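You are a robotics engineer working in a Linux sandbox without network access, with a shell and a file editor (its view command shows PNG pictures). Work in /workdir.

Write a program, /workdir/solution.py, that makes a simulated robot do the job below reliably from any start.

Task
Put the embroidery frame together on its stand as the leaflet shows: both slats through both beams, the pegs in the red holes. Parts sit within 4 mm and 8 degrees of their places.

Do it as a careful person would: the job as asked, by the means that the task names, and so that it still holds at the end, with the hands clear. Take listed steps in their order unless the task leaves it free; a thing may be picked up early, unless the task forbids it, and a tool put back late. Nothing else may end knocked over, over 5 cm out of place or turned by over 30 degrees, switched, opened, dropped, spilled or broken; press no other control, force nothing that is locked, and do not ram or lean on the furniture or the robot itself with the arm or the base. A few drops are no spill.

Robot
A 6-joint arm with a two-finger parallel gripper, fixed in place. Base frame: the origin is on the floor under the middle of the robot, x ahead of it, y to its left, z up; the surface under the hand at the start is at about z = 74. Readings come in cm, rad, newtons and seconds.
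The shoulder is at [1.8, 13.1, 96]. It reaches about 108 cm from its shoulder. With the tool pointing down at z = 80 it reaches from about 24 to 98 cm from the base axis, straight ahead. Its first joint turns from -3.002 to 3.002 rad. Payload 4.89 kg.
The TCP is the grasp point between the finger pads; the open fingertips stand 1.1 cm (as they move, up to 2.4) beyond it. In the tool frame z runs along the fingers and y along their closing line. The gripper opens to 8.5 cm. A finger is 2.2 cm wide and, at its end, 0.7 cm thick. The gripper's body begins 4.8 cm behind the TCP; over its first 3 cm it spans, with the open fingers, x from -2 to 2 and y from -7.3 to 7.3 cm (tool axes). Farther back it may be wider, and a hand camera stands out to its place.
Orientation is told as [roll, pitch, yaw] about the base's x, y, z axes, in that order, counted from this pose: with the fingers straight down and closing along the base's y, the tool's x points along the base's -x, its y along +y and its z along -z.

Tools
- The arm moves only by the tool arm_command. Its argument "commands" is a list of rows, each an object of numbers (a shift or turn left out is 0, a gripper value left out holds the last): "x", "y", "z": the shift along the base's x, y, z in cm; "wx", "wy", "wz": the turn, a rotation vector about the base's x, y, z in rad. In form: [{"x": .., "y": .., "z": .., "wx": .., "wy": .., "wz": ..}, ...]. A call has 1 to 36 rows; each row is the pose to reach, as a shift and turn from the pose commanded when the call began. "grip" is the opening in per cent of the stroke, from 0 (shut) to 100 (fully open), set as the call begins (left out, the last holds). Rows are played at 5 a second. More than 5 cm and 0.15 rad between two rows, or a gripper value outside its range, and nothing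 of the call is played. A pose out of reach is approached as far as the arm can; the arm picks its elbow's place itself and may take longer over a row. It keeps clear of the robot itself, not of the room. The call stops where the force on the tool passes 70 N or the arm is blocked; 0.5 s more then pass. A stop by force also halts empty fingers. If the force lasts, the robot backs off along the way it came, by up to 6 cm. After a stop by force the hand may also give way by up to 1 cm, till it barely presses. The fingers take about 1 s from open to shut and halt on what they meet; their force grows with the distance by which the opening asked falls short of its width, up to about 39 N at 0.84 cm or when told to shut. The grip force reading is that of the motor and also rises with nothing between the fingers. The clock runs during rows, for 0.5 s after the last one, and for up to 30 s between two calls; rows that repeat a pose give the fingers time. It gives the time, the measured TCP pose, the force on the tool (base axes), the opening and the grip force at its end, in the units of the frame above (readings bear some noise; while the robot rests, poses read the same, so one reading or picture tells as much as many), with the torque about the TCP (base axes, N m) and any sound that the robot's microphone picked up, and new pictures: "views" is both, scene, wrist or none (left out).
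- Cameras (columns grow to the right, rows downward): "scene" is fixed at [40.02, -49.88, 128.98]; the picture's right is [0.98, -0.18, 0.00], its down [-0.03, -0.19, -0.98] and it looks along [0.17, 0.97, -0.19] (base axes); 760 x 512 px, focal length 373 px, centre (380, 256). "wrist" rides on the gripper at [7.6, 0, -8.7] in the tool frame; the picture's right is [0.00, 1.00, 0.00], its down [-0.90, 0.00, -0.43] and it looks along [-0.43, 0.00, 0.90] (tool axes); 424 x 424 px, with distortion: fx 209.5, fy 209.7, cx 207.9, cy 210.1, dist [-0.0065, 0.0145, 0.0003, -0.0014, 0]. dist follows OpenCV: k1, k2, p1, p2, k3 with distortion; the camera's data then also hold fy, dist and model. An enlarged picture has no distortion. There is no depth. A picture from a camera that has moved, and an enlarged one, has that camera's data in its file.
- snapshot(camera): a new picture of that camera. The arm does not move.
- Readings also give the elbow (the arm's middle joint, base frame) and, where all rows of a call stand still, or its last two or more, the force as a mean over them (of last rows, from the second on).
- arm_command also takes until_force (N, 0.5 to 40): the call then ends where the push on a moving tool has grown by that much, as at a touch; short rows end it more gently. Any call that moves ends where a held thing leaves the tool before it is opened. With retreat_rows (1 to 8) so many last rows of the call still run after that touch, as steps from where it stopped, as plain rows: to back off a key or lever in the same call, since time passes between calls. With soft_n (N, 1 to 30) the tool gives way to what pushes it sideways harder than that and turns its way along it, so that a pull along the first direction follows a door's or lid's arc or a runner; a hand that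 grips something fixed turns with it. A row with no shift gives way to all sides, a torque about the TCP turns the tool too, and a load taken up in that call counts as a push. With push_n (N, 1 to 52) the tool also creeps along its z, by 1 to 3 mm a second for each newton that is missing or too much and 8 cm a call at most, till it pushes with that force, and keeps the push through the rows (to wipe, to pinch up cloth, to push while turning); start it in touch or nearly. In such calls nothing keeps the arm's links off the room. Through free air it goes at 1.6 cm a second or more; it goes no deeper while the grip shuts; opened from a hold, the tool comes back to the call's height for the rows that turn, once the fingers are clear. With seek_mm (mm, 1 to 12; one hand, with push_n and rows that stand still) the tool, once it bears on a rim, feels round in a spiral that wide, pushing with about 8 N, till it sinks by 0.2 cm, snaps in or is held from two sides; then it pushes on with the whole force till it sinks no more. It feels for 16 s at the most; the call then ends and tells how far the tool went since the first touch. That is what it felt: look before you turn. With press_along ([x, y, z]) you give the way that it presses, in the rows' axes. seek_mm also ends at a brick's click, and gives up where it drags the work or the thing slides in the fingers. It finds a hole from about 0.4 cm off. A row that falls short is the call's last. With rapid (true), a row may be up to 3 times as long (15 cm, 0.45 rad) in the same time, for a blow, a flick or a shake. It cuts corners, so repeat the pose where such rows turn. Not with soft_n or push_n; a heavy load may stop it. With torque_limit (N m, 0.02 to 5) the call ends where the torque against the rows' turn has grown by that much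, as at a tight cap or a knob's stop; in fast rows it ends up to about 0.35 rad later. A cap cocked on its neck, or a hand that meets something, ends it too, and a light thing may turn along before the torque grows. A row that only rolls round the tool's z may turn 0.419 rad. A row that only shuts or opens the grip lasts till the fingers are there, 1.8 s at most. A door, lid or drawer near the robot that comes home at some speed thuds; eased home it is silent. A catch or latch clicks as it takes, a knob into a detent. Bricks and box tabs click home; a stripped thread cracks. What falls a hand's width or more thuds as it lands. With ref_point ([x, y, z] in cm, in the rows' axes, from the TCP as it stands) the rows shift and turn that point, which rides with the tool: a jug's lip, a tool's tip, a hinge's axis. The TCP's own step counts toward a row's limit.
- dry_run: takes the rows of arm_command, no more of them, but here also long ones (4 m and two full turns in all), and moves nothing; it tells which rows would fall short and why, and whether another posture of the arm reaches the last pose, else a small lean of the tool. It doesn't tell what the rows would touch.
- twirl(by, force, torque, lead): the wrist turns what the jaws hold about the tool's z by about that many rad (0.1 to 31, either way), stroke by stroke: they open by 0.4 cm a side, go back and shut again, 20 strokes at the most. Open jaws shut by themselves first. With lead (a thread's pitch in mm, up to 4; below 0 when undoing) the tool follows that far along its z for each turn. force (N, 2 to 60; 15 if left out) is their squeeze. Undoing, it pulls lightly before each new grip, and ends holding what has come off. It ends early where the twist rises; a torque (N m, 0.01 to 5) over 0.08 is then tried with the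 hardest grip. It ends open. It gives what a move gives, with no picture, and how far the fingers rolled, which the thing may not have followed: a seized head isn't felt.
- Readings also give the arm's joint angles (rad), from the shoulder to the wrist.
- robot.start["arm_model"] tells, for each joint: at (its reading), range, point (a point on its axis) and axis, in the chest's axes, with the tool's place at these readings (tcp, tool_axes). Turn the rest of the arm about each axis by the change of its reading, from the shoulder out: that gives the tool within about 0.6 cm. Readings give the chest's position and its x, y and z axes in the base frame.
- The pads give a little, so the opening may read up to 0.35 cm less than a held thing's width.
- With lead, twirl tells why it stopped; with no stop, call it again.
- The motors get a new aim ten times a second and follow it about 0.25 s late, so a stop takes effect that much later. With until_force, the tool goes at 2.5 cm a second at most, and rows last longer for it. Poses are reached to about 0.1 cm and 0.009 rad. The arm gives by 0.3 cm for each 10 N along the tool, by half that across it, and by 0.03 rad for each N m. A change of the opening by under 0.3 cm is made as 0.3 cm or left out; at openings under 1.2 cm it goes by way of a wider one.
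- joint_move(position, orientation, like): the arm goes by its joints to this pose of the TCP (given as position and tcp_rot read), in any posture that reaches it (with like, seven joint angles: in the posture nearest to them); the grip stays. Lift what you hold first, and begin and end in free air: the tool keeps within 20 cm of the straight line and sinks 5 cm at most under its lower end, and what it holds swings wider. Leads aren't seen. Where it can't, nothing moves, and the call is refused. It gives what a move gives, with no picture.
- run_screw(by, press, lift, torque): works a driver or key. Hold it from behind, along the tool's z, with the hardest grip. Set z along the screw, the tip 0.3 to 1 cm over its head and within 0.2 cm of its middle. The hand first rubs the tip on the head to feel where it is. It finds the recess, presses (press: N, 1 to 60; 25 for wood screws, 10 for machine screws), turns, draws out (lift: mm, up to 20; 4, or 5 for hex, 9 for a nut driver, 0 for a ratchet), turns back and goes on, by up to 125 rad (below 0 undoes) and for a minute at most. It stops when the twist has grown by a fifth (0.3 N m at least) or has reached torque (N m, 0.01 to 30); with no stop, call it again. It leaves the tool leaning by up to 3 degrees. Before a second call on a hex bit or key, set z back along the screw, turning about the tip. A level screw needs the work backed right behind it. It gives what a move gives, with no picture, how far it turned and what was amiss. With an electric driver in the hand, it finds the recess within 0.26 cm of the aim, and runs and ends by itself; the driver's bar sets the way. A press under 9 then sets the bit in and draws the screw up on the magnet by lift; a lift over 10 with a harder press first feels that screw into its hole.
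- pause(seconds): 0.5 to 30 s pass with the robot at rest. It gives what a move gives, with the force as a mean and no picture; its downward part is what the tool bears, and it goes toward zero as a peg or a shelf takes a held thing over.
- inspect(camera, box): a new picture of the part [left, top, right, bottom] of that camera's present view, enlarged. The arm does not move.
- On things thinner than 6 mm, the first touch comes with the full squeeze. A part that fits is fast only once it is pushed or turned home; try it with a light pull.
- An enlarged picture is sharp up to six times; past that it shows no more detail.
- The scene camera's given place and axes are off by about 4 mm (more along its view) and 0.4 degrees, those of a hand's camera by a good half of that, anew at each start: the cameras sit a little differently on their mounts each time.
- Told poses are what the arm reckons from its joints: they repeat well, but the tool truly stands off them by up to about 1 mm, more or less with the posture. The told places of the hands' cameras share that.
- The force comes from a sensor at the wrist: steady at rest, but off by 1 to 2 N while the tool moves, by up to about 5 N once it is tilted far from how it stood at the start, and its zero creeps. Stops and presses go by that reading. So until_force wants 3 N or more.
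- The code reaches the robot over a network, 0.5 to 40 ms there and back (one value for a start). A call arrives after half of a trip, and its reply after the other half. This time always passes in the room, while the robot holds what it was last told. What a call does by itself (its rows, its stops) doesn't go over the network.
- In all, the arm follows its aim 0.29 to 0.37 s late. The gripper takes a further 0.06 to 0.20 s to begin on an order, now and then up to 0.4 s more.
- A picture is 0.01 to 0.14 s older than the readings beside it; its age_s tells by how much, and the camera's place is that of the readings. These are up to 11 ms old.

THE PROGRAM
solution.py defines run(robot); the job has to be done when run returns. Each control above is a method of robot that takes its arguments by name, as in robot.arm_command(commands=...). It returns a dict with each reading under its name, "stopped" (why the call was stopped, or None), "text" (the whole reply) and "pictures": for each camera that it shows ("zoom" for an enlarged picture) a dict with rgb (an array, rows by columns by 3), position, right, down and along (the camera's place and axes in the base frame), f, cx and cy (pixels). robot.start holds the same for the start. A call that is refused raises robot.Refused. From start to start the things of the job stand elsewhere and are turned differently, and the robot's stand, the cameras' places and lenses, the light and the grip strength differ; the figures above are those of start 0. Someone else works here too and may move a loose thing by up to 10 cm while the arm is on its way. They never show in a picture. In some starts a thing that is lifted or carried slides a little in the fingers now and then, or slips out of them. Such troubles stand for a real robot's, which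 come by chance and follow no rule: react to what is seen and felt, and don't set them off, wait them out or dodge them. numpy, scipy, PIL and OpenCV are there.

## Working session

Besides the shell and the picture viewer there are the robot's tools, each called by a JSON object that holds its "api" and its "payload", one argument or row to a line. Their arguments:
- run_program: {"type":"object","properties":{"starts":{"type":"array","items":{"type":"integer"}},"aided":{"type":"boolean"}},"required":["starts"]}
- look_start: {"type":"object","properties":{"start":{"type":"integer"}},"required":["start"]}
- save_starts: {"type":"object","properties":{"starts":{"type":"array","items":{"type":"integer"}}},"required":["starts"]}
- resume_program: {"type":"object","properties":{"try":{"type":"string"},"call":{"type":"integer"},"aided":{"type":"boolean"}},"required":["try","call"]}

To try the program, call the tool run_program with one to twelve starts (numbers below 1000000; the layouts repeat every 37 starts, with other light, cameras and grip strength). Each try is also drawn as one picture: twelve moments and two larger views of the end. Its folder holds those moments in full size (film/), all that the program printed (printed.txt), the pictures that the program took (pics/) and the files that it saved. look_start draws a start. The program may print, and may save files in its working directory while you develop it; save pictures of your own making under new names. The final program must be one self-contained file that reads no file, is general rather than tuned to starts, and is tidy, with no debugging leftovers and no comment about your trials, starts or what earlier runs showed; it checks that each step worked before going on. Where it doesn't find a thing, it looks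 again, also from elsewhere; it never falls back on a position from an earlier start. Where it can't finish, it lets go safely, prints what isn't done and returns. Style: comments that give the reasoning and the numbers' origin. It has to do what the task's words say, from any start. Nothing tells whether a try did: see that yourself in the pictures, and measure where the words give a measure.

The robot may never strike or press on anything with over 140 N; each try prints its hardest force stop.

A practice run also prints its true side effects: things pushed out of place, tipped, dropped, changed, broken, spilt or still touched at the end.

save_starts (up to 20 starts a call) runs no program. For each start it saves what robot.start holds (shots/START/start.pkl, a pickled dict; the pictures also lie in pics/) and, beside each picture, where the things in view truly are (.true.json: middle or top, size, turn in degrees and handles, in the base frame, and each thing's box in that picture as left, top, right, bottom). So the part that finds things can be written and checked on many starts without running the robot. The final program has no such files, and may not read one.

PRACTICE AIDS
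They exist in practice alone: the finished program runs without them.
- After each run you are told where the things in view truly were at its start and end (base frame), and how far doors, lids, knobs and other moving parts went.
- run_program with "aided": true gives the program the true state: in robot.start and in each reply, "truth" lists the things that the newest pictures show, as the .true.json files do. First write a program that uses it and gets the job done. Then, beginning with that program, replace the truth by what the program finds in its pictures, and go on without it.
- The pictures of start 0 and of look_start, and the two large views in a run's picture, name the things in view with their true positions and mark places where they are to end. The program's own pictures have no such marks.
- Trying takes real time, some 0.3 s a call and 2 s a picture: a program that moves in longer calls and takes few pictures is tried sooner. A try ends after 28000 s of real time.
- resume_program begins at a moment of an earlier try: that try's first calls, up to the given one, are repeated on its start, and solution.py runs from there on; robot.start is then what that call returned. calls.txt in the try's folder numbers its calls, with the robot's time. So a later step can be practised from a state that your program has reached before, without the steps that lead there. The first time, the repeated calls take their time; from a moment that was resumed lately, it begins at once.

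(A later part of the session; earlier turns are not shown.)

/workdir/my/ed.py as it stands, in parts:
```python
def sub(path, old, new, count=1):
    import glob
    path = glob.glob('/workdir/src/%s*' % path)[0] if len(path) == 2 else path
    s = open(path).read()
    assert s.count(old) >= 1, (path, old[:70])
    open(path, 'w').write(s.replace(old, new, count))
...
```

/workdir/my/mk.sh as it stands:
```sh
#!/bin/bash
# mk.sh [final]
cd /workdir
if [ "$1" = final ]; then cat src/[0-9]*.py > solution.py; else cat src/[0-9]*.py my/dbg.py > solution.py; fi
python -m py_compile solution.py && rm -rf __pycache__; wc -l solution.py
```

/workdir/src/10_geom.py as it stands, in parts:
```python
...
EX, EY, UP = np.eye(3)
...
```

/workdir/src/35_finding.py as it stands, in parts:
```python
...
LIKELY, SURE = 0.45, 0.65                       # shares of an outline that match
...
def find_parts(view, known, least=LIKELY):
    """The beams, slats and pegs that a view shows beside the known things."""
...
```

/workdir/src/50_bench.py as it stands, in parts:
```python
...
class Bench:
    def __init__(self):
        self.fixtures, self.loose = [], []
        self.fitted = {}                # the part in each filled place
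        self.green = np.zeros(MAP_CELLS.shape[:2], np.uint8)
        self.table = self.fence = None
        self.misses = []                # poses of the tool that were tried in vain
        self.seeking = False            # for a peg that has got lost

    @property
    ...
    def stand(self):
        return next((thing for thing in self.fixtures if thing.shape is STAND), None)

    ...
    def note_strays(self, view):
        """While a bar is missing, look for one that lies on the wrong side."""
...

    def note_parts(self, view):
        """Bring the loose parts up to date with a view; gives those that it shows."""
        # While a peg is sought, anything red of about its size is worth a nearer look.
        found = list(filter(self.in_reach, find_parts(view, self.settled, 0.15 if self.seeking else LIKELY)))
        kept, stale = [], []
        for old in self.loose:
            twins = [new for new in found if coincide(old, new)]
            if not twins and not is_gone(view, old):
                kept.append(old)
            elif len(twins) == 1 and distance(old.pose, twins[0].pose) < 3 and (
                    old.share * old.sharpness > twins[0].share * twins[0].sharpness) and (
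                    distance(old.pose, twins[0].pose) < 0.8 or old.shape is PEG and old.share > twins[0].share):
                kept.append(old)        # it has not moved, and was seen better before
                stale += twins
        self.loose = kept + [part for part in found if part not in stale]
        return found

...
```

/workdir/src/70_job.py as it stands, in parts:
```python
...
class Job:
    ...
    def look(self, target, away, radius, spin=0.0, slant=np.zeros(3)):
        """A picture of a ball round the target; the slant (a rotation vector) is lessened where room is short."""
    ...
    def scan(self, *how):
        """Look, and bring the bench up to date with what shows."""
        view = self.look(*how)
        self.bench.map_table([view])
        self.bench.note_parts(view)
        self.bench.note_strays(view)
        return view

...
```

```bash
cd /workdir; cat src/60_plans.py; cat my/dbg.py
```

```text
# ----------------------------------------------------------------------------
# Choosing how to take a part
# ----------------------------------------------------------------------------

SLAT_START = 25.8       # a slat this far out of its place has its tip just before the first beam
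SLAT_REAR = -12.4       # fingers that hold a slat here are still outside the frame when it is home
SNUG = 0.12             # the least room that the fingers are given
DETOUR = 4.4            # what it costs to lay a part by and take it anew


class Hold:
    """A way to hold a part that lies along x, with the tool's pose in the part's axes.

    The pads sit at along and aside, with their lowest corner at depth. The fingers lean
    forward by pitch and sideways by roll, and come askew by skew (degrees; 90 is end to end).
    """

    def __init__(self, shape, cost, along, depth, pitch, roll=0, skew=0, aside=0.0):
        self.cost, self.along = cost, along
        self.width = np.ptp(shape.bounds[:, int(abs(skew) != 90)])
        pitch, roll, skew, askew = np.radians([pitch, roll, skew, (skew + 45) % 90 - 45])
        fingers, forward = np.sin(pitch) * EX - np.cos(pitch) * UP, np.cos(pitch) * EX + np.sin(pitch) * UP
        # The last 2.2 cm of a pad are a square; this is its middle.
        middle = (depth + 1.1 * (np.cos(pitch) + abs(np.sin(pitch)))) * UP
        tool = pose(middle - (fingertip(self.width) - 1.1) * fingers,
                    np.c_[forward, np.cross(fingers, forward), fingers])
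        self.tool = pose((along, aside, 0), rot(roll * EX) @ rot(skew * UP)) @ tool
        self.span = self.width / np.cos(askew) + 2.2 * abs(np.tan(askew))


def by_cost(holds):
    return sorted(holds, key=lambda hold: hold.cost)


# Holds that will do for fitting. A beam is taken near its middle. A slat is taken at its
# rear end; if that would start out of reach, farther forward, and the grip is shifted
# on the way. A peg is taken by its head with the fingers leaning toward the pin, so
# that they still point downward once it is stood up.
FITTING_HOLDS = {
    BEAM: by_cost(Hold(BEAM, abs(along) / 4 + abs(pitch) / 20 + 2 * (depth > 0), along, depth, pitch)
                  for along in (0, -3, 3, -6, 6) for depth in (-0.25, 0.55) for pitch in (0, 15, -15, 30)),
    SLAT: by_cost(Hold(SLAT, abs(pitch) / 10 + 4 * (depth + 0.9) + (along > SLAT_REAR), along, depth, pitch)
                  for along in (SLAT_REAR, -6) for depth in (-0.9, -0.6, -0.28) for pitch in (0, 10, -10, 20, -20, -28)),
    PEG: by_cost(Hold(PEG, abs(pitch - 50) / 10 + 3 * (along < -2), along, -0.56, pitch)
                 for along in (-2.0, -2.4) for pitch in (50, 43, 57, 36)),
}

# Holds that only serve to bring a part to where it can be taken properly.
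FETCHING_HOLDS = {
    shape: by_cost(Hold(shape, abs(along - centre) / 5 + abs(pitch) / 25 + abs(roll) / 10 + abs(skew) % 180 / 10 + k,
                        along, depth, pitch, roll, skew)
                   for along in alongs for k, depth in enumerate(depths) for pitch in (0, 20, -20, 40, -40)
                   for roll in rolls for skew in skews)
    for shape, centre, alongs, depths, rolls, skews in (
        (BEAM, 0, (0, -5, 5, -9, 9), (-0.25, 0.55), (0, 10, -10, 20, -20), (0,)),
        (SLAT, 0, (0, -5, 5, -12.4, 12.4), (-0.9, -0.5, -0.28), (0, 10, -10, 20, -20, 28, -28), (0,)),
        (PEG, -1.5, (-1.5, -0.5, -2.5), (-0.56, -0.3, -0.12), (0, 7, -7, 14, -14), (0, 25, -25)),
        (TOPPLED_BEAM, 0, (0, -5, 5), (0.55,), (0, 10, -10, 20, -20), (0, 180)),
        (SLAT_ON_EDGE, 0, (0, -5, 5, -9, 9), (0.0,), (0, 10, -10, 20, -20), (0, 180)))}

# A peg that has rolled up against something leaves no room at its side, but at its ends.
FETCHING_HOLDS[PEG] = by_cost(FETCHING_HOLDS[PEG] + [
    Hold(PEG, 3 + abs(aside) + abs(pitch) / 25, (PEG_PIN - PEG_HEAD) / 2, -0.5, pitch, 0, skew, aside)
    for aside in (0, 0.7, -0.7) for pitch in (0, 20, -20, 40, -40) for skew in (90, -90)])


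def lying_frames(part):
    """The poses of a part that look alike and that a hold may be counted from."""
    if part.shape is PEG and abs(part.axis[2]) > 0.8:
        return [nudged(part.pose, (0, 0, 0, turn, 0, 0)) for turn in np.radians(np.arange(0, 360, 30))]
    if part.shape is PEG:
        side = unit(np.cross(UP, part.axis))
        return [pose(part.position, np.c_[part.axis, side, np.cross(part.axis, side)])]
    return [part.pose] + [reversed_ends(part.pose)] * (part.shape not in RIGHTED)


def goal_frames(shape, goal, side):
    """The poses that fill a place. The hand comes to a peg's hole from inside the frame."""
    if shape is PEG:
        return [nudged(goal, (0, 0, 0, np.pi * (side > 0) + turn, 0, 0))
                for turn in np.radians([0, 15, -15, 28, -28, 40, -40])]
    return [goal, reversed_ends(goal)]


Plan = collections.namedtuple("Plan", "cost frame hold gap goal")


@contextlib.contextmanager
def supposed(part, place):
    """Reckon for a while as if a part lay elsewhere."""
    here, part.pose = part.pose, place
    try:
        yield
    finally:
        part.pose = here


def cost_of(plan):
    return plan.cost if plan else np.inf


def crowding(room):
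    """What it costs to work with little room."""
    return 4 * max(0.75 - room, 0) if room > SNUG else np.inf


def straining(tool):
    """What it costs to work near the end of the arm's reach."""
    return 0.3 * max(4 - Posture(tool).spare, 0)


def ways_to_take(bench, part, hold):
    """(cost, frame, opening) for each way round that a hold can be had."""
    for frame in lying_frames(part):
        tool, best = frame @ hold.tool, (-np.inf, None)
        if Posture(tool).spare < 0.5:
            continue
        for play in (0.8, 0.5, 0.25):
            gap = hold.span + 2 * play
            if best[0] < play:
                best = max(best, (min(play, bench.room_down(tool, bulk(gap), [part])), gap))
        # On the way up the fingers are shut, and may not catch under anything either.
        if best[0] > SNUG and bench.room_down(tool, bulk(hold.span), [part]) >= 0:
            yield crowding(best[0]) + straining(tool) + 2 * bench.failures_at(tool), frame, best[1]


def cost_to_leave(bench, part, hold, goal, run_up=0.0):
    """What it costs to bring a held part to its goal, lengthwise for the last run_up, and let go."""
    hand, start = bulk(hold.span + 1.0), shifted(goal @ hold.tool, -run_up * goal[:3, 0])
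    tool = shifted(goal @ hold.tool, (SLAT_REAR - hold.along) * bool(run_up) * goal[:3, 0])
    room = bench.room_down(tool, hand, [part])
    if run_up and room > SNUG:
        room = min(room, *(bench.room(step, hand, [part]) for step in straight(start, tool, 3.0)))
    if run_up == SLAT_START and room > SNUG:
        room = min(room, bench.room_down(start, bulk(hold.span, SLAT, inverse(hold.tool)), [part]))
    return crowding(room) + max(straining(tool), straining(start))


def plan_fitting(bench, part, goals):
    """The best way to take a part and fit it, or None."""
    best, threaded = None, bench.slot_of(part)
    if part.shape in RIGHTED or bench.is_covered(part):
        return None
    for hold in FITTING_HOLDS[part.shape]:
        if hold.cost >= cost_of(best):
            break
        ways = sorted(ways_to_take(bench, part, hold), key=lambda way: way[0])
        for (cost, frame, gap), goal in itertools.product(ways if threaded else ways[:1], goals):
            run_up = SLAT_START * (part.shape is SLAT)
            if threaded and frame[:3, 0] @ goal[:3, 0] < 0:
                continue
            if threaded and run_up:     # it can only slide on from where it is
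                run_up = (goal[:3, 3] - frame[:3, 3]) @ goal[:3, 0]
                if run_up < hold.along - SLAT_REAR - 1:
                    continue
            cost += hold.cost + cost_to_leave(bench, part, hold, goal, run_up)
            if cost < cost_of(best):
                best = Plan(cost, frame, hold, gap, goal)
    return best


def least_cost(bench, part, goals):
    """What fitting would cost if the part lay as handily as can be."""
    least = np.inf
    for hold, goal in itertools.product(FITTING_HOLDS[part.kind], goals):
        if hold.cost < least:
            least = min(least, hold.cost + cost_to_leave(bench, part, hold, goal, SLAT_START * (part.kind is SLAT)))
    return least


def plan_fetching(bench, part, goals=(), limit=np.inf):
    """A way to lay a part by, where fitting it then costs less than the limit; or None."""
    ways = []
    if bench.slot_of(part) or bench.is_covered(part):
        return None
    for hold in FETCHING_HOLDS[part.shape]:
        if len(ways) >= 4 and hold.cost >= ways[3].cost:
            break
        ways += [Plan(hold.cost + cost, frame, hold, gap, None) for cost, frame, gap in ways_to_take(bench, part, hold)]
        ways.sort(key=lambda way: way.cost)
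    for spot in itertools.islice(bench.free_spots(part), 300 * bool(ways)):
        way = next((way for way in ways[:4] if cost_to_leave(bench, part, way.hold, spot) < 1), None)
        with supposed(part, spot):
            if way and (not goals or part.shape in RIGHTED or cost_of(plan_fitting(bench, part, goals)) < limit):
                return way._replace(goal=spot)
    return None


def ways_to_push(bench, part, way, length):
    """(opening, start, end) of the tool for pushing a part straight along, low down, with the fingertips."""
    body = apply(part.pose, part.shape.filling)
    target = np.r_[body.mean(0)[:2], body[:, 2].min() + 0.25]
    for lean, quarters in itertools.product((0, 0.5, -0.5, 0.85, 1.05), range(4)):
        # Leaning far, the lower finger of an open hand is a blade that reaches under the frame.
        gap = FULL_GAP if lean > 0.6 and quarters % 2 else 0.0
        rotation = rot(bearing(way) * UP) @ rot(-lean * EY) @ rot(quarters * np.pi / 2 * UP) @ DOWN
        hand = bulk(gap)
        points = hand[:, :3] @ rotation.T
        touch = pose(target - points[points[:, 2] < points[:, 2].min() + 0.1].mean(0), rotation)
        while part.gap_to(apply(touch, hand[:, :3])).min() < 0.1:
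            touch = shifted(touch, -0.2 * way)
        end = shifted(touch, length * way)
        for start in (shifted(touch, -back * way) for back in (0.5, 2, 4, 7)):
            if bench.room_along([end] + straight(end, start, 0.8), hand, [part], SNUG) < 0:
                break
            if bench.room_down(start, hand, (), SNUG) > 0 and not bench.failures_at(start):
                yield gap, start, end


def plan_shoving(bench, part):
    """For a part that the fingers cannot get round: a push that frees it, or at least shifts it; or None."""
    body, best = apply(part.pose, part.shape.filling) + 0.2 * UP, None
    turns = np.linspace(0, 2 * np.pi, 8 if part.shape is PEG else 4, endpoint=False)
    for length, turn in itertools.product((1.2, 2.2, 3.5, 6, 10), [] if bench.slot_of(part) else turns):
        way = heading(bearing(part.axis) + turn)
        swept = (body + np.linspace(0.5, length, 8)[:, None, None] * way).reshape(-1, 3)
        if bench.gaps(swept, [part]).min() > -0.1 and depth_in(bench.table, swept[-len(body):]).min() > 3:
            push = next(ways_to_push(bench, part, way, length), None)
            best = push or best
            with supposed(part, shifted(part.pose, (length - 0.7) * way)):
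                if push and not bench.is_covered(part) and any(
                        any(ways_to_take(bench, part, hold)) for hold in FETCHING_HOLDS[part.shape][:60]):
                    return push
    return best




# ---- development only ----
import pickle as _pk, time as _tm
_LOG = []
def desc(T): return '%s y%.2f t%s' % (np.round(T[:3, 3], 2), np.degrees(bearing(T[:3, 0])), np.round(np.degrees(np.arcsin(np.clip(T[2, :2],-1,1))), 2))
def d6(T): return '%s %s' % (np.round(T[:3, 3], 2), np.round(np.degrees(rotvec(T)), 2))
np.set_printoptions(suppress=True)
import sys as _sys, builtins as _bi
_F = open('dbg.txt', 'w', buffering=1)
def dp(*a): _bi.print(*a, file=_F)
def print(*a):
    dp('>>>>', *a); _bi.print('#%d' % _R[0].n, *a)
    e = _sys.exc_info()[1]
    if e is not None and not isinstance(e, Trouble):
        import traceback; _bi.print(traceback.format_exc()[-700:])
_R = []
def _where(k=2):
    f = _sys._getframe(k); n = []
    while f and len(n) < 4:
        if f.f_code.co_name not in ('follow', 'feel', 'set_gap', '_take', '_pic', '<listcomp>', '<genexpr>'): n.append(f.f_code.co_name)
        f = f.f_back
    return '<'.join(n[:3])
class _Robot:
    def __init__(s, r): s.r = r; s.start = r.start; s.Refused = r.Refused; s.n = 0; s.last = r.start; _R[:] = [s]
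    def __getattr__(s, name):
        def call(**kw):
            s.n += 1; rep = getattr(s.r, name)(**kw)
            if name == 'inspect':
                s.pic = (s.n, rep['pictures']['zoom'], rep.get('truth'))
            elif 'position' in rep:
                s.last = rep
                extra = [l for l in rep['text'].split('\n') if ':' in l and l.split(':')[0] not in ('clock','position','tcp_rot','contact_force','torque','finger_gap','finger_force','joint angles','elbow','joints allow a turn about the tool\'s z of','chest position','chest axes') or ':' not in l]
                dp(' #%d t%.0f %s r%d %s gap %.2f F%s %s' % (s.n, rep['clock'], _where(), len(kw.get('commands', [])), rep['position'], rep['finger_gap'], rep['contact_force'], ' '.join(extra).replace('the force on the tool changed by as much as was asked; the commanded pose now lies on the row\'s line, as far along as the tool got','TOUCH')[:200]))
            return rep
        return call
_picture = Arm.picture
def _pic(self, things, target=None, radius=None):
    v = _picture(self, things, target, radius); n, p, truth = self.robot.pic
    v.rec = dict(n=n, where=_where(), picture={k: p[k] for k in ('rgb', 'f', 'cx', 'cy')}, truth=truth, carrier=self.pose, gap=self.gap, seat=self.lens.seat, balance=self.lens.balance,
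                 things=[(t.shape.name, t.pose.copy()) for t in things], fits=[])
    _LOG.append(v.rec); dp(' #%d picture %s' % (n, v.rec['where'])); return v
Arm.picture = _pic
_fit = fit
def fit(things, views, slack, *a, **k):
    before = [t.pose for t in things]; q = _fit(things, views, slack, *a, **k)
    for t, b in zip(things, before):
        views[-1].rec['fits'].append((t.shape.name, b, t.pose.copy(), q, _where()))
        if _where().split('<')[0] not in ('best_of','weed'): dp('    fit %s %s q%.2f %s moved %s' % (_where().split('<')[0], t.shape.name, q, desc(t.pose), d6(inverse(b) @ t.pose)))
    return q
_Jtake = Job.take
def _take(self, part, plan):
    t = plan.hold.tool
    dp('== take %s at %s cost %.1f along %.1f fingers %s gap %.1f goal %s' % (part.shape.name, desc(plan.frame), plan.cost, plan.hold.along, np.round(t[:3, 2], 2), plan.gap, desc(plan.goal)))
    _Jtake(self, part, plan); dp('   in hand off', d6(t @ self.arm.in_hand))
Job.take = _take
_Jg = Job.gauge
def gauge(self):
    v = _Jg(self); return v
_note = Bench.note_parts
def _np(self, view):
    f = _note(self, view)
    for t in f: view.rec['fits'].append((t.shape.name, t.pose, t.pose.copy(), t.share, 'found'))
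    dp('    found', '; '.join('%s %s q%.2f' % (t.shape.name, desc(t.pose), t.share) for t in f), '| loose', ''.join(t.shape.name[0] for t in self.loose)); return f
Bench.note_parts = _np
_cal = Job.calibrate
def calibrate(self):
    _cal(self); dp('== seat', np.round((inverse(CAMERA) @ self.arm.lens.seat)[:3, 3], 2), np.round(rotvec(inverse(CAMERA) @ self.arm.lens.seat), 4))
Job.calibrate = calibrate
MAX_TROUBLES = 6
_run = run
def run(robot):
    try: _run(_Robot(robot))
    finally: _pk.dump(_LOG, open('log.pkl', 'wb'))
```

```bash
cd /workdir; cat src/70_job.py
```

```text
# ----------------------------------------------------------------------------
# The job
# ----------------------------------------------------------------------------

FIRM = 8.0          # N; more than any part weighs or rubs, for moves on which nothing should be met
MAX_TROUBLES = 25

# How far a held part may have slid. A peg's distance from the camera is hard to judge,
# for its round sides gleam, so that is left as the table gave it.
IN_HAND = {BEAM: (1.0, 0.3, 0.5, 0.03, 0.1, 0.03), SLAT: (1.0, 0.3, 0.5, 0.05, 0.1, 0.03),
           PEG: (0.5, 0.2, 1e-3, 1e-4, 1e-4, 0.1)}


def viewpoints(target, away, spin, slant):
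    """Poses from which the camera looks at a point: from above at a slant, then more and more outward."""
    upright_camera = rot(np.arccos(CAMERA[2, 2]) * EY) @ DOWN
    for turn, tilt in itertools.product((0, 0.8, -0.8), (0, 0.2, 0.4, 0.6, 0.8, 1.0)):
        rotation = (rot(slant) @ rot(bearing(target - SHOULDER) * UP) @ rot(-tilt * EY)
                    @ rot(wrapped(spin + turn) * UP) @ upright_camera)
        yield pose(target - rotation @ (CAMERA[:3, 3] + away * CAMERA[:3, 2]), rotation)


class Job:
    def __init__(self, robot):
        self.arm, self.bench = Arm(robot), Bench()
        self.home = round_base(self.arm.pose)[1]    # the bearing at which the table lies
        self.calibrated = False
        self.troubles = 0

    # ---- moving about ----

    def load(self):
        arm = self.arm
        return bulk(arm.gap, arm.held.shape, arm.in_hand) if arm.held else bulk(FULL_GAP)

    def rise(self):
        if not self.arm.feel(above(self.arm.aim, self.load()), force=FIRM):
            raise Trouble("the hand caught on something on its way up")

    def travel(self, goal):
        """Rise, and swing over to above the goal; an empty hand opens on the way."""
        self.rise()
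        path = self.bench.route(self.arm.aim, above(goal, self.load()), self.load())
        if path is None:
            raise Trouble("there is no free way")
        if not self.arm.follow(path, gap=None if self.arm.held else FULL_GAP):
            raise Trouble("the arm was stopped on its way")

    def bring(self, place, pace=GUARDED, force=TOUCH):
        """Move the held part straight to a pose; True if nothing was met."""
        return self.arm.feel(place @ inverse(self.arm.in_hand), pace, force)

    # ---- looking ----

    def look(self, target, away, radius, spin=0.0, slant=np.zeros(3)):
        """A picture of a ball round the target; the slant (a rotation vector) is lessened where room is short."""
        for share in (1.0, 0.5, 0.0):
            for tool in viewpoints(target, away, spin, share * slant):
                if self.bench.room(tool, self.load()) > 2 and lowest(tool, self.load()) > HEADROOM:
                    self.travel(tool)
                    return self.arm.picture(self.bench.things, target, radius)
        raise Trouble("there is no room to look from")

    def scan(self, *how):
        """Look, and bring the bench up to date with what shows."""
        view = self.look(*how)
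        self.bench.map_table([view])
        self.bench.note_parts(view)
        self.bench.note_strays(view)
        return view

    def survey(self):
        """Sweep the camera over the table, to either side for as long as the table goes on."""
        arm, views = self.arm, []
        # From here the picture spans the table from 35 cm out to beyond reach. Each
        # further survey stands a little elsewhere, to see behind what hid something.
        radius, height, lean = ((55, 115, -0.08), (66, 111, 0.12), (48, 108, -0.2))[self.troubles % 3]
        for way in (1, -1):
            for step in range(way < 0, 8):
                angle = self.home + 0.33 * (way * step + (0, 0.3, -0.3, 0.5)[self.troubles % 4])
                if step:
                    ahead = [SHOULDER + r * heading(angle + way * a) + (TABLE_Z - SHOULDER[2]) * UP
                             for r in range(50, 100, 4) for a in np.linspace(-0.04, 0.2, 5)]
                    if max((view.label_at(view.project(ahead)) == GREEN).mean() for view in views) < 0.1:
                        break
                lookout = np.array([radius, angle, height, 0, lean, 0])
                if self.bench.fence is not None:
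                    self.travel(from_base(*lookout))
                elif not arm.follow(swing(round_base(arm.aim), lookout), gap=FULL_GAP):
                    raise Trouble("the arm was stopped on its way")
                views.append(arm.picture([]))
        self.bench.study(views)
        if not self.calibrated:
            self.calibrate()
            self.bench.loose = []
            self.bench.study(views)
        if self.bench.stand is None:
            raise Trouble("the stand is not to be seen")

    def calibrate(self):
        """Views of one bar from all sides and from near and far tell how the camera truly sits."""
        bars = [part for part in self.bench.loose if part.shape is not PEG and part.slack is RESTING]
        if not bars:
            raise Trouble("no beam or slat is to be seen")
        bar = min(bars, key=lambda part: abs(np.hypot(*(part.position - SHOULDER)[:2]) - 60))
        views = [self.look(bar.position, away, 19, spin)
                 for away, spin in ((42, -2.5), (26, -1.3), (34, 0), (26, 1.3), (42, 2.5))]
        fit([bar], views, RESTING, ROUGHLY + (0.1, 0.1), self.arm.lens)
        if min(fit([bar], [view], (1e-3,) * 6, (0.1,)) for view in views) < SURE:
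            self.arm.lens.seat = CAMERA
            raise Trouble(f"the views of the {bar.shape.name} do not agree")
        self.calibrated = True

    def look_closely(self, part):
        """The part as near views show it, with what lies around it; None if it is not there."""
        bench, (away, radius) = self.bench, (26, 14) if part.shape is PEG else (30, 20)
        for spin in (0, 1.3):
            view = self.scan(part.position, away, radius, spin)
            near = [other for other in bench.loose if other.kind is part.kind and distance(other.pose, part.pose) < 4]
            if not near:
                return None
            part, views = min(near, key=lambda other: distance(other.pose, part.pose)), [view]
            part.share = fit([part], views, part.slack)
            if part.share < 0.9 or part.slack is ANYHOW or part.shape in RIGHTED or self.troubles > 2:
                # How high it lies, how it leans and where its strip is shows only from its two sides.
                along = heading(bearing(part.axis) + spin * (part.shape is PEG))
                views += [self.look(part.position, away, radius, spin, k * along) for k in (0.65, -0.65)]
                part.share = fit([part], views, part.slack, ROUGHLY[1:] + (0.1,))
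                if part.shape is PEG and part.share < 0.8:
                    find_peg_anyhow(part, views)
                if part.shape is TOPPLED_BEAM and blue_on_side(views, part, -1) > blue_on_side(views, part, 1):
                    part.pose = reversed_ends(part.pose)
            if part.share > SURE:
                part.slack = RESTING if part.slack is ANYHOW else part.slack
                return part
        bench.loose.remove(part)
        return None

    def seek_peg(self):
        """Look into and under the frame from its four sides, for as long as a peg is missing."""
        stand = self.bench.stand
        for side in range(4):
            if self.bench.is_missing(PEG):
                self.bench.seeking = True
                slant = 0.75 * heading(bearing(stand.axis) + side * np.pi / 2 + 0.3 * (self.troubles % 3 - 1))
                self.scan(stand.position + 2 * UP, 32, 20, 0, slant)

    def check_frame(self):
        """Measure the stand and what is in it, from above and at a slant; again if anything seems amiss."""
        bench, views = self.bench, []
        middle = bench.stand.position + CRADLE_FLOOR * UP
        for spin, slant in ((0, 0), (1.3, 0.45), (-1.3, -0.45)):
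            views.append(self.look(middle, 36, 20, spin, slant * heading(bearing(bench.stand.axis) + 0.5)))
            if fit([bench.stand], views, RESTING, ROUGHLY) < LIKELY:
                raise Trouble("the stand is not where it was")
            if len(views) > 1 and not (amiss := bench.review(views)):
                return
        for place, part in amiss.items():
            del bench.fitted[place]
            if part.share > LIKELY:
                bench.loose.append(part)
        raise Trouble(f"a {part.shape.name} does not sit in its place")

    def measure(self, part, slack):
        """Correct the pose of the part before or in the fingers."""
        things = self.bench.things + [part] * (part is self.arm.held)
        view = self.arm.picture(things, *((part.position, 4.0) if part.shape is PEG else ()))
        # Of a bar that was shifted lengthwise, half of the outline still matches.
        least = SURE if part.shape in (BEAM, SLAT) else LIKELY
        if all(fit([part], [view], freedom, ROUGHLY[1:] + (0.1,)) < least for freedom in (slack, ANYHOW)):
            raise Trouble(f"the {part.shape.name} is not where it was")
        return view

    def gauge(self):
        """Measure how the held part sits in the fingers by now, and see that the stand is still below."""
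        arm = self.arm
        view = self.measure(arm.held, IN_HAND[arm.held.shape])
        arm.in_hand = inverse(arm.pose) @ arm.held.pose
        labels = view.label_at(view.project(apply(self.bench.stand.pose, STAND.filling)))
        if (labels == GREEN).sum() > 0.15 * (labels != HAND).sum() + 100:
            raise Trouble("the stand is not where it was")

    # ---- taking and leaving ----

    def close_on(self, part, hold):
        arm = self.arm
        arm.set_gap(0)
        if abs(arm.gap - hold.width) > 0.4:
            raise Trouble(f"the fingers did not close on the {part.shape.name}")
        arm.held, arm.in_hand = part, inverse(arm.pose) @ part.pose

    def take(self, part, plan):
        arm = self.arm
        part.pose = plan.frame
        self.travel(part.pose @ plan.hold.tool)
        self.measure(part, part.slack)
        tool = part.pose @ plan.hold.tool
        if distance(part.pose, plan.frame) > 0.8:
            raise Trouble(f"the {part.shape.name} has moved")
        self.bench.misses.append(tool)      # till it has worked
        # A touch within the last 3 mm is the fingertips meeting what the part lies on.
        if not arm.feel(tool, gap=plan.gap):
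            if distance(arm.pose, tool) > 0.3:
                raise Trouble(f"the fingers met something above the {part.shape.name}")
            arm.feel(shifted(arm.aim, 0.12 * UP), force=FIRM)
        self.measure(part, part.slack)
        if distance(part.pose @ plan.hold.tool, arm.pose) > 0.6:
            raise Trouble(f"the {part.shape.name} has moved")
        self.close_on(part, plan.hold)
        self.bench.misses.pop()
        self.bench.loose.remove(part)

    def release(self):
        part, self.arm.held = self.arm.held, None
        self.arm.set_gap(self.arm.gap + 1.0)
        return part

    def lay_by(self, spot):
        """Set the held part down on a free spot."""
        self.travel(spot @ inverse(self.arm.in_hand))
        if self.bring(shifted(spot, 0.8 * UP)):
            self.bring(shifted(spot, -0.3 * UP), CREEP)
        part = self.release()
        if part.shape in RIGHTED:       # it tips over as the lower finger is drawn from under it
            self.arm.feel(nudged(self.arm.aim, (0, 0, -3.5, 0, 0, 0)), force=FIRM)
            self.scan(spot[:3, 3], 34, 24)
        else:
            part.pose, part.slack, part.sharpness = spot, RESTING, 0.0
            self.bench.loose.append(part)

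    def let_go(self):
        """Leave the hand empty and above everything, whatever it was doing."""
        arm, bench = self.arm, self.bench
        if arm.held and bench.slot_of(arm.held):
            # A slat stays in the beams if they bear its middle; otherwise it is drawn out.
            out = (bench.goal(bench.slot_of(arm.held))[:3, 3] - arm.held.position) @ arm.held.axis
            if out < CRADLE_Y or not self.bring(shifted(arm.held.pose, (out - SLAT_START) * arm.held.axis), force=FIRM):
                bench.loose.append(self.release())
        if arm.held:
            self.rise()
            for spot in bench.free_spots(arm.held):
                if bench.room_down(spot @ inverse(arm.in_hand), bulk(arm.gap + 1.0)) > 0.5:
                    self.lay_by(spot)
                    break
        if arm.held:
            arm.feel(shifted(arm.aim, (TABLE_Z - lowest(arm.aim, self.load())) * UP))
            self.release()
        elif lowest(arm.aim, bulk(arm.gap)) < HEADROOM - 0.5:
            arm.set_gap(max(arm.gap, arm.opening))
        self.rise()

    # ---- fitting ----

    def lay_beam(self, plan, _):
        """A cradle is only 2 mm longer than the beam: one end goes in first and feels for its wall."""
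        arm, goal, tilt = self.arm, plan.goal, np.radians(3)
        along, across = goal[:3, 0], goal[:3, 1]
        low_edge = BEAM_HALF * (1, 0, -1)
        if self.bench.slot_of(arm.held):    # with slats through it, it is raised no more than it has to be
            hover = CRADLE_WALL + 0.4
        else:
            hover = 3.5
            self.travel(goal @ inverse(arm.in_hand))
        for aside in (0, 0.15, -0.15, 0.3, -0.3):
            self.bring(shifted(goal, hover * UP), force=FIRM)
            self.gauge()
            tilted = shifted(swung(goal, apply(goal, low_edge), tilt * across),
                             0.6 * UP - 0.35 * along + aside * across)
            if self.bring(shifted(tilted, 1.0 * UP)) and self.bring(tilted, CREEP):
                arm.feel(shifted(arm.aim, 0.9 * along), CREEP)
                arm.feel(swung(arm.aim, apply(arm.held.pose, low_edge), -tilt * across), CREEP)
                if self.bring(shifted(arm.held.pose, (goal[2, 3] - 0.7 - arm.held.position[2]) * UP), CREEP):
                    break       # there is nothing under it
                # With an end on a wall it would be higher; from a wall's chamfer it slides in.
                if arm.held.position[2] < goal[2, 3] + 0.45:
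                    return
            arm.feel(shifted(arm.aim, 1.5 * UP), force=FIRM)
        raise Trouble("the beam does not go into its cradle")

    def enter_slot(self, before):
        """Push the slat's tip into the slot that lies just ahead of this pose."""
        arm, along, tip = self.arm, before[:3, 0], SLAT_HALF[0] * EX
        pivot = apply(before, tip - 2 * CRADLE_Y * EX)      # where the other beam may hold it
        # If it is blocked, the tip is tried a little higher, lower, and to either side.
        for up, aside in ((0, 0), (0.3, 0), (-0.3, 0), (0, 0.35), (0, -0.35), (0.6, 0), (-0.6, 0)):
            aim = swung(before, pivot, (aside * UP - up * before[:3, 1]) / (2 * CRADLE_Y))
            self.bring(aim, force=FIRM)
            # The arm's angles are good to 0.005 rad, which is over 1 mm at the tip.
            trim = apply(aim, tip) - apply(arm.held.pose, tip)
            if np.linalg.norm(trim) < 0.4:
                aim = shifted(aim, trim)
                self.bring(aim, force=FIRM)
            went_on = self.bring(shifted(aim, 2.5 * along), 2 * CREEP, 1.5 * TOUCH)
            self.gauge()
            if went_on and self.bench.slot_of(arm.held):
                return
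            arm.feel(shifted(arm.aim, ((before[:3, 3] - arm.held.position) @ along - 0.1) * along), force=FIRM)
        raise Trouble("the slat does not go into its slot")

    def thread_slat(self, plan, _):
        """Push the slat through one beam and the other, till it stands out evenly."""
        arm, goal, along = self.arm, plan.goal, plan.goal[:3, 0]

        def still_out():
            return (goal[:3, 3] - arm.held.position) @ along

        if not self.bench.slot_of(arm.held):
            start = shifted(goal, -SLAT_START * along)
            self.travel(start @ inverse(arm.in_hand))
            self.gauge()
            if not self.bring(start):
                raise Trouble("something lies in the slat's way")
            self.gauge()
        for mouth in (SLAT_START, SLAT_START - 2 * CRADLE_Y):
            if still_out() > mouth - 2.5:
                self.enter_slot(shifted(goal, -mouth * along))
        if plan.hold.along > SLAT_REAR:     # both beams bear it by now
            slat = self.release()
            if not arm.feel(shifted(arm.aim, (SLAT_REAR - plan.hold.along) * along)):
                raise Trouble("the fingers caught on the slat")
            self.close_on(slat, plan.hold)
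        if not self.bring(goal, force=FIRM):
            raise Trouble("the slat sticks in the beams")
        self.gauge()
        self.bring(shifted(arm.held.pose, still_out() * along), CREEP, FIRM)

    def pin_to_hole(self, slat, side):
        """With the pin's tip resting on the slat, one picture tells how far off the hole is."""
        peg, hole, seen = self.arm.held, (side * RING_X, 0, SLAT_HALF[2]), Thing(SLAT, slat.pose)
        view = self.arm.picture([thing for thing in self.bench.things if thing is not slat] + [peg], peg.position, 4.0)
        if fit([seen], [view], (1.0, 1.0, 1e-3, 1e-4, 1e-4, 1e-4)) < LIKELY:
            return np.zeros(3)
        points = [apply(seen.pose, hole), apply(peg.pose, PEG_PIN * EX)]
        return np.subtract(*view.on_plane(view.project(points), points[0][2]))

    def set_peg(self, plan, place):
        """Lower the pin into its hole; the height at which it is stopped tells what it met."""
        arm, goal, (_, end, side) = self.arm, plan.goal, place
        slat = self.bench.fitted[SLAT, end, 0]
        inward = -side * slat.axis
        self.travel(goal @ inverse(arm.in_hand))
        if not self.bring(shifted(goal, (PEG_PIN + 0.9) * UP)):
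            raise Trouble("something stands over the red hole")
        aim = goal
        for attempt in range(8):
            self.gauge()
            self.bring(shifted(aim, (PEG_PIN + 0.5) * UP), force=FIRM)
            # A firm push lets the pin's chamfer slide into a hole that it only half meets.
            if self.bring(shifted(aim, -0.8 * UP), CREEP, FIRM):
                break       # there is nothing under it
            # The head passes the beam by half a millimetre. If it lands on it, the pin
            # is in the hole already and can draw the slat inward.
            for _ in range(3):
                if 0.4 < arm.held.position[2] - goal[2, 3] < PEG_PIN - 0.25:
                    arm.feel(shifted(arm.aim, 0.12 * inward + 0.05 * UP), CREEP)
                    arm.feel(shifted(arm.aim, (goal[2, 3] - 0.3 - arm.held.position[2]) * UP), CREEP)
            if arm.held.position[2] - goal[2, 3] < 0.4:
                return
            miss = self.pin_to_hole(slat, side)
            if arm.held.position[2] - goal[2, 3] > PEG_PIN + 0.6 or np.linalg.norm(miss) > 1.5:
                break
            if np.linalg.norm(miss) < 0.1 or attempt > 3:
                miss = miss + 0.15 * heading(2.4 * attempt)
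            aim = pose(arm.held.position + miss + (goal[2, 3] - arm.held.position[2]) * UP, goal[:3, :3])
            arm.feel(shifted(arm.aim, (goal[2, 3] + PEG_PIN + 0.9 - arm.held.position[2]) * UP), force=FIRM)
        raise Trouble("the peg does not go into its hole")

    def fetch(self, part, goals=(), limit=np.inf):
        """Lay a part by, if there is a way to; tells whether there was."""
        plan = plan_fetching(self.bench, part, goals, limit)
        if plan:
            self.take(part, plan)
            self.lay_by(plan.goal)
        return plan is not None

    def shove(self, part):
        """Push a part out of a tight spot, if there is a way to; tells whether there was."""
        arm, plan = self.arm, plan_shoving(self.bench, part)
        if plan:
            gap, start, end = plan
            self.travel(start)
            self.bench.misses.append(start)
            self.bench.loose.remove(part)
            if arm.feel(start, gap=gap):
                arm.feel(end, 2 * CREEP, FIRM)
                arm.feel(start, force=FIRM)
            self.scan(part.position + (end - start)[:3, 3] / 2, 30, 24)
        return plan is not None

    def advance(self, place):
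        """Fit the handiest part into a place, or do one thing that has to come before that."""
        bench, (shape, _, side) = self.bench, place
        goals = goal_frames(shape, bench.goal(place), side)

        def effort(part):
            return (bench.slot_of(part) != place, part.share < SURE, len(list(bench.hindrances(part, place))),
                    cost_of(plan_fitting(bench, part, goals)))

        if shape is PEG and not any(part.shape is PEG and part.share > SURE for part in bench.loose):
            self.seek_peg()
        for part in sorted((part for part in bench.loose if part.kind is shape), key=effort):
            for other in list(bench.hindrances(part, place)):
                other = self.look_closely(other)
                if other is None or other in bench.hindrances(part, place) and self.fetch(other):
                    return
            part = self.look_closely(part)
            if part is None:
                return
            if bench.slot_of(part) not in (None, place):
                continue
            plan, limit = plan_fitting(bench, part, goals), least_cost(bench, part, goals) + DETOUR
            if cost_of(plan) > limit and self.fetch(part, goals, limit - 1):
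                return
            if plan:
                self.take(part, plan)
                {BEAM: self.lay_beam, SLAT: self.thread_slat, PEG: self.set_peg}[shape](plan, place)
                bench.fitted[place] = self.release()
                self.check_frame()
                return
            if self.fetch(part, goals) or self.shove(part):
                return
        raise Trouble(f"no {shape.name} is to be had")

    def carry_on(self):
        """Take up the job from what is seen now."""
        self.let_go()
        self.survey()
        self.check_frame()
        for place in PLACES:
            for _ in range(8):
                if place not in self.bench.fitted:
                    self.advance(place)
            if place not in self.bench.fitted:
                raise Trouble(f"no {place[0].name} could be brought to hand")


def run(robot):
    job = Job(robot)
    while job.troubles < MAX_TROUBLES:
        try:
            job.carry_on()
            break
        except Exception as trouble:    # a refused call or an unreadable picture as well
            print(f"Looking again, for {trouble}.")
            job.troubles += 1
    try:
        job.let_go()
    except Exception as trouble:
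        print(f"The hand could not be drawn back: {trouble}.")
    missing = [place[0].name for place in PLACES if place not in job.bench.fitted]
    print(f"Not done; still to be fitted: {', '.join(missing)}." if missing else "The frame is put together.")
```

```bash
cd /workdir; cat my/ed.py my/d.sh; cat > /tmp/e.py <<'EOF'
import sys; sys.path.insert(0,'my')
from ed import *
sub('50', '''        self.seeking = False            # for a peg that has got lost
''', '')
sub('50', '''    def note_parts(self, view):
        """Bring the loose parts up to date with a view; gives those that it shows."""
        # While a peg is sought, anything red of about its size is worth a nearer look.
        found = list(filter(self.in_reach, find_parts(view, self.settled, 0.15 if self.seeking else LIKELY)))
''', '''    def note_parts(self, view, least=LIKELY):
        """Bring the loose parts up to date with a view; gives those that it shows."""
        found = list(filter(self.in_reach, find_parts(view, self.settled, least)))
''')
sub('70', '''    def scan(self, *how):
''', '''    def scan(self, *how, least=LIKELY):
''')
sub('70', '''        self.bench.note_parts(view)
        self.bench.note_strays(view)
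        return view
''', '''        self.bench.note_parts(view, least)
        self.bench.note_strays(view)
        return view
''')
sub('70', '''                self.bench.seeking = True
''', '')
sub('70', '''                self.scan(stand.position + 2 * UP, 32, 20, 0, slant)
''', '''                # Anything red of about its size is worth a nearer look now.
                self.scan(stand.position + 2 * UP, 32, 20, 0, slant, least=0.15)
''')
EOF
python /tmp/e.py; sed -i 's/def _np(self, view):/def _np(self, view, *a):/; s/f = _note(self, view)/f = _note(self, view, *a)/' my/dbg.py; my/mk.sh
```

```text
def sub(path, old, new, count=1):
    import glob
    path = glob.glob('/workdir/src/%s*' % path)[0] if len(path) == 2 else path
    s = open(path).read()
    assert s.count(old) >= 1, (path, old[:70])
    open(path, 'w').write(s.replace(old, new, count))
def between(path, a, b, new):
    import glob
    path = glob.glob('/workdir/src/%s*' % path)[0]
    s = open(path).read(); i = s.index(a); j = s.index(b, i) if b else len(s)
    open(path, 'w').write(s[:i] + new + s[j:])
#!/bin/bash
# d.sh RUN from to : condensed debug log
f=$(ls -d /workdir/runs/$1*|head -1)/dbg.txt
awk -v a=$2 -v b=$3 '/^ #[0-9]+ /{n=substr($1,2)+0} n>=a&&n<=b' $f | grep -v "${4:-found\|picture\|find_fix\|survey}" | sed 's/<carry_on.*<run//; s/<carry_on//; s/<fill//; s/ gap / g/; s/mean force.*//; s/  */ /g; s/\[ /[/g; s/-0\.\([] ]\)/0\1/g; s/ 0\.\([] ]\)/ 0\1/g; s/stopped in //' | cut -c1-${5:-190}
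1981 solution.py
```

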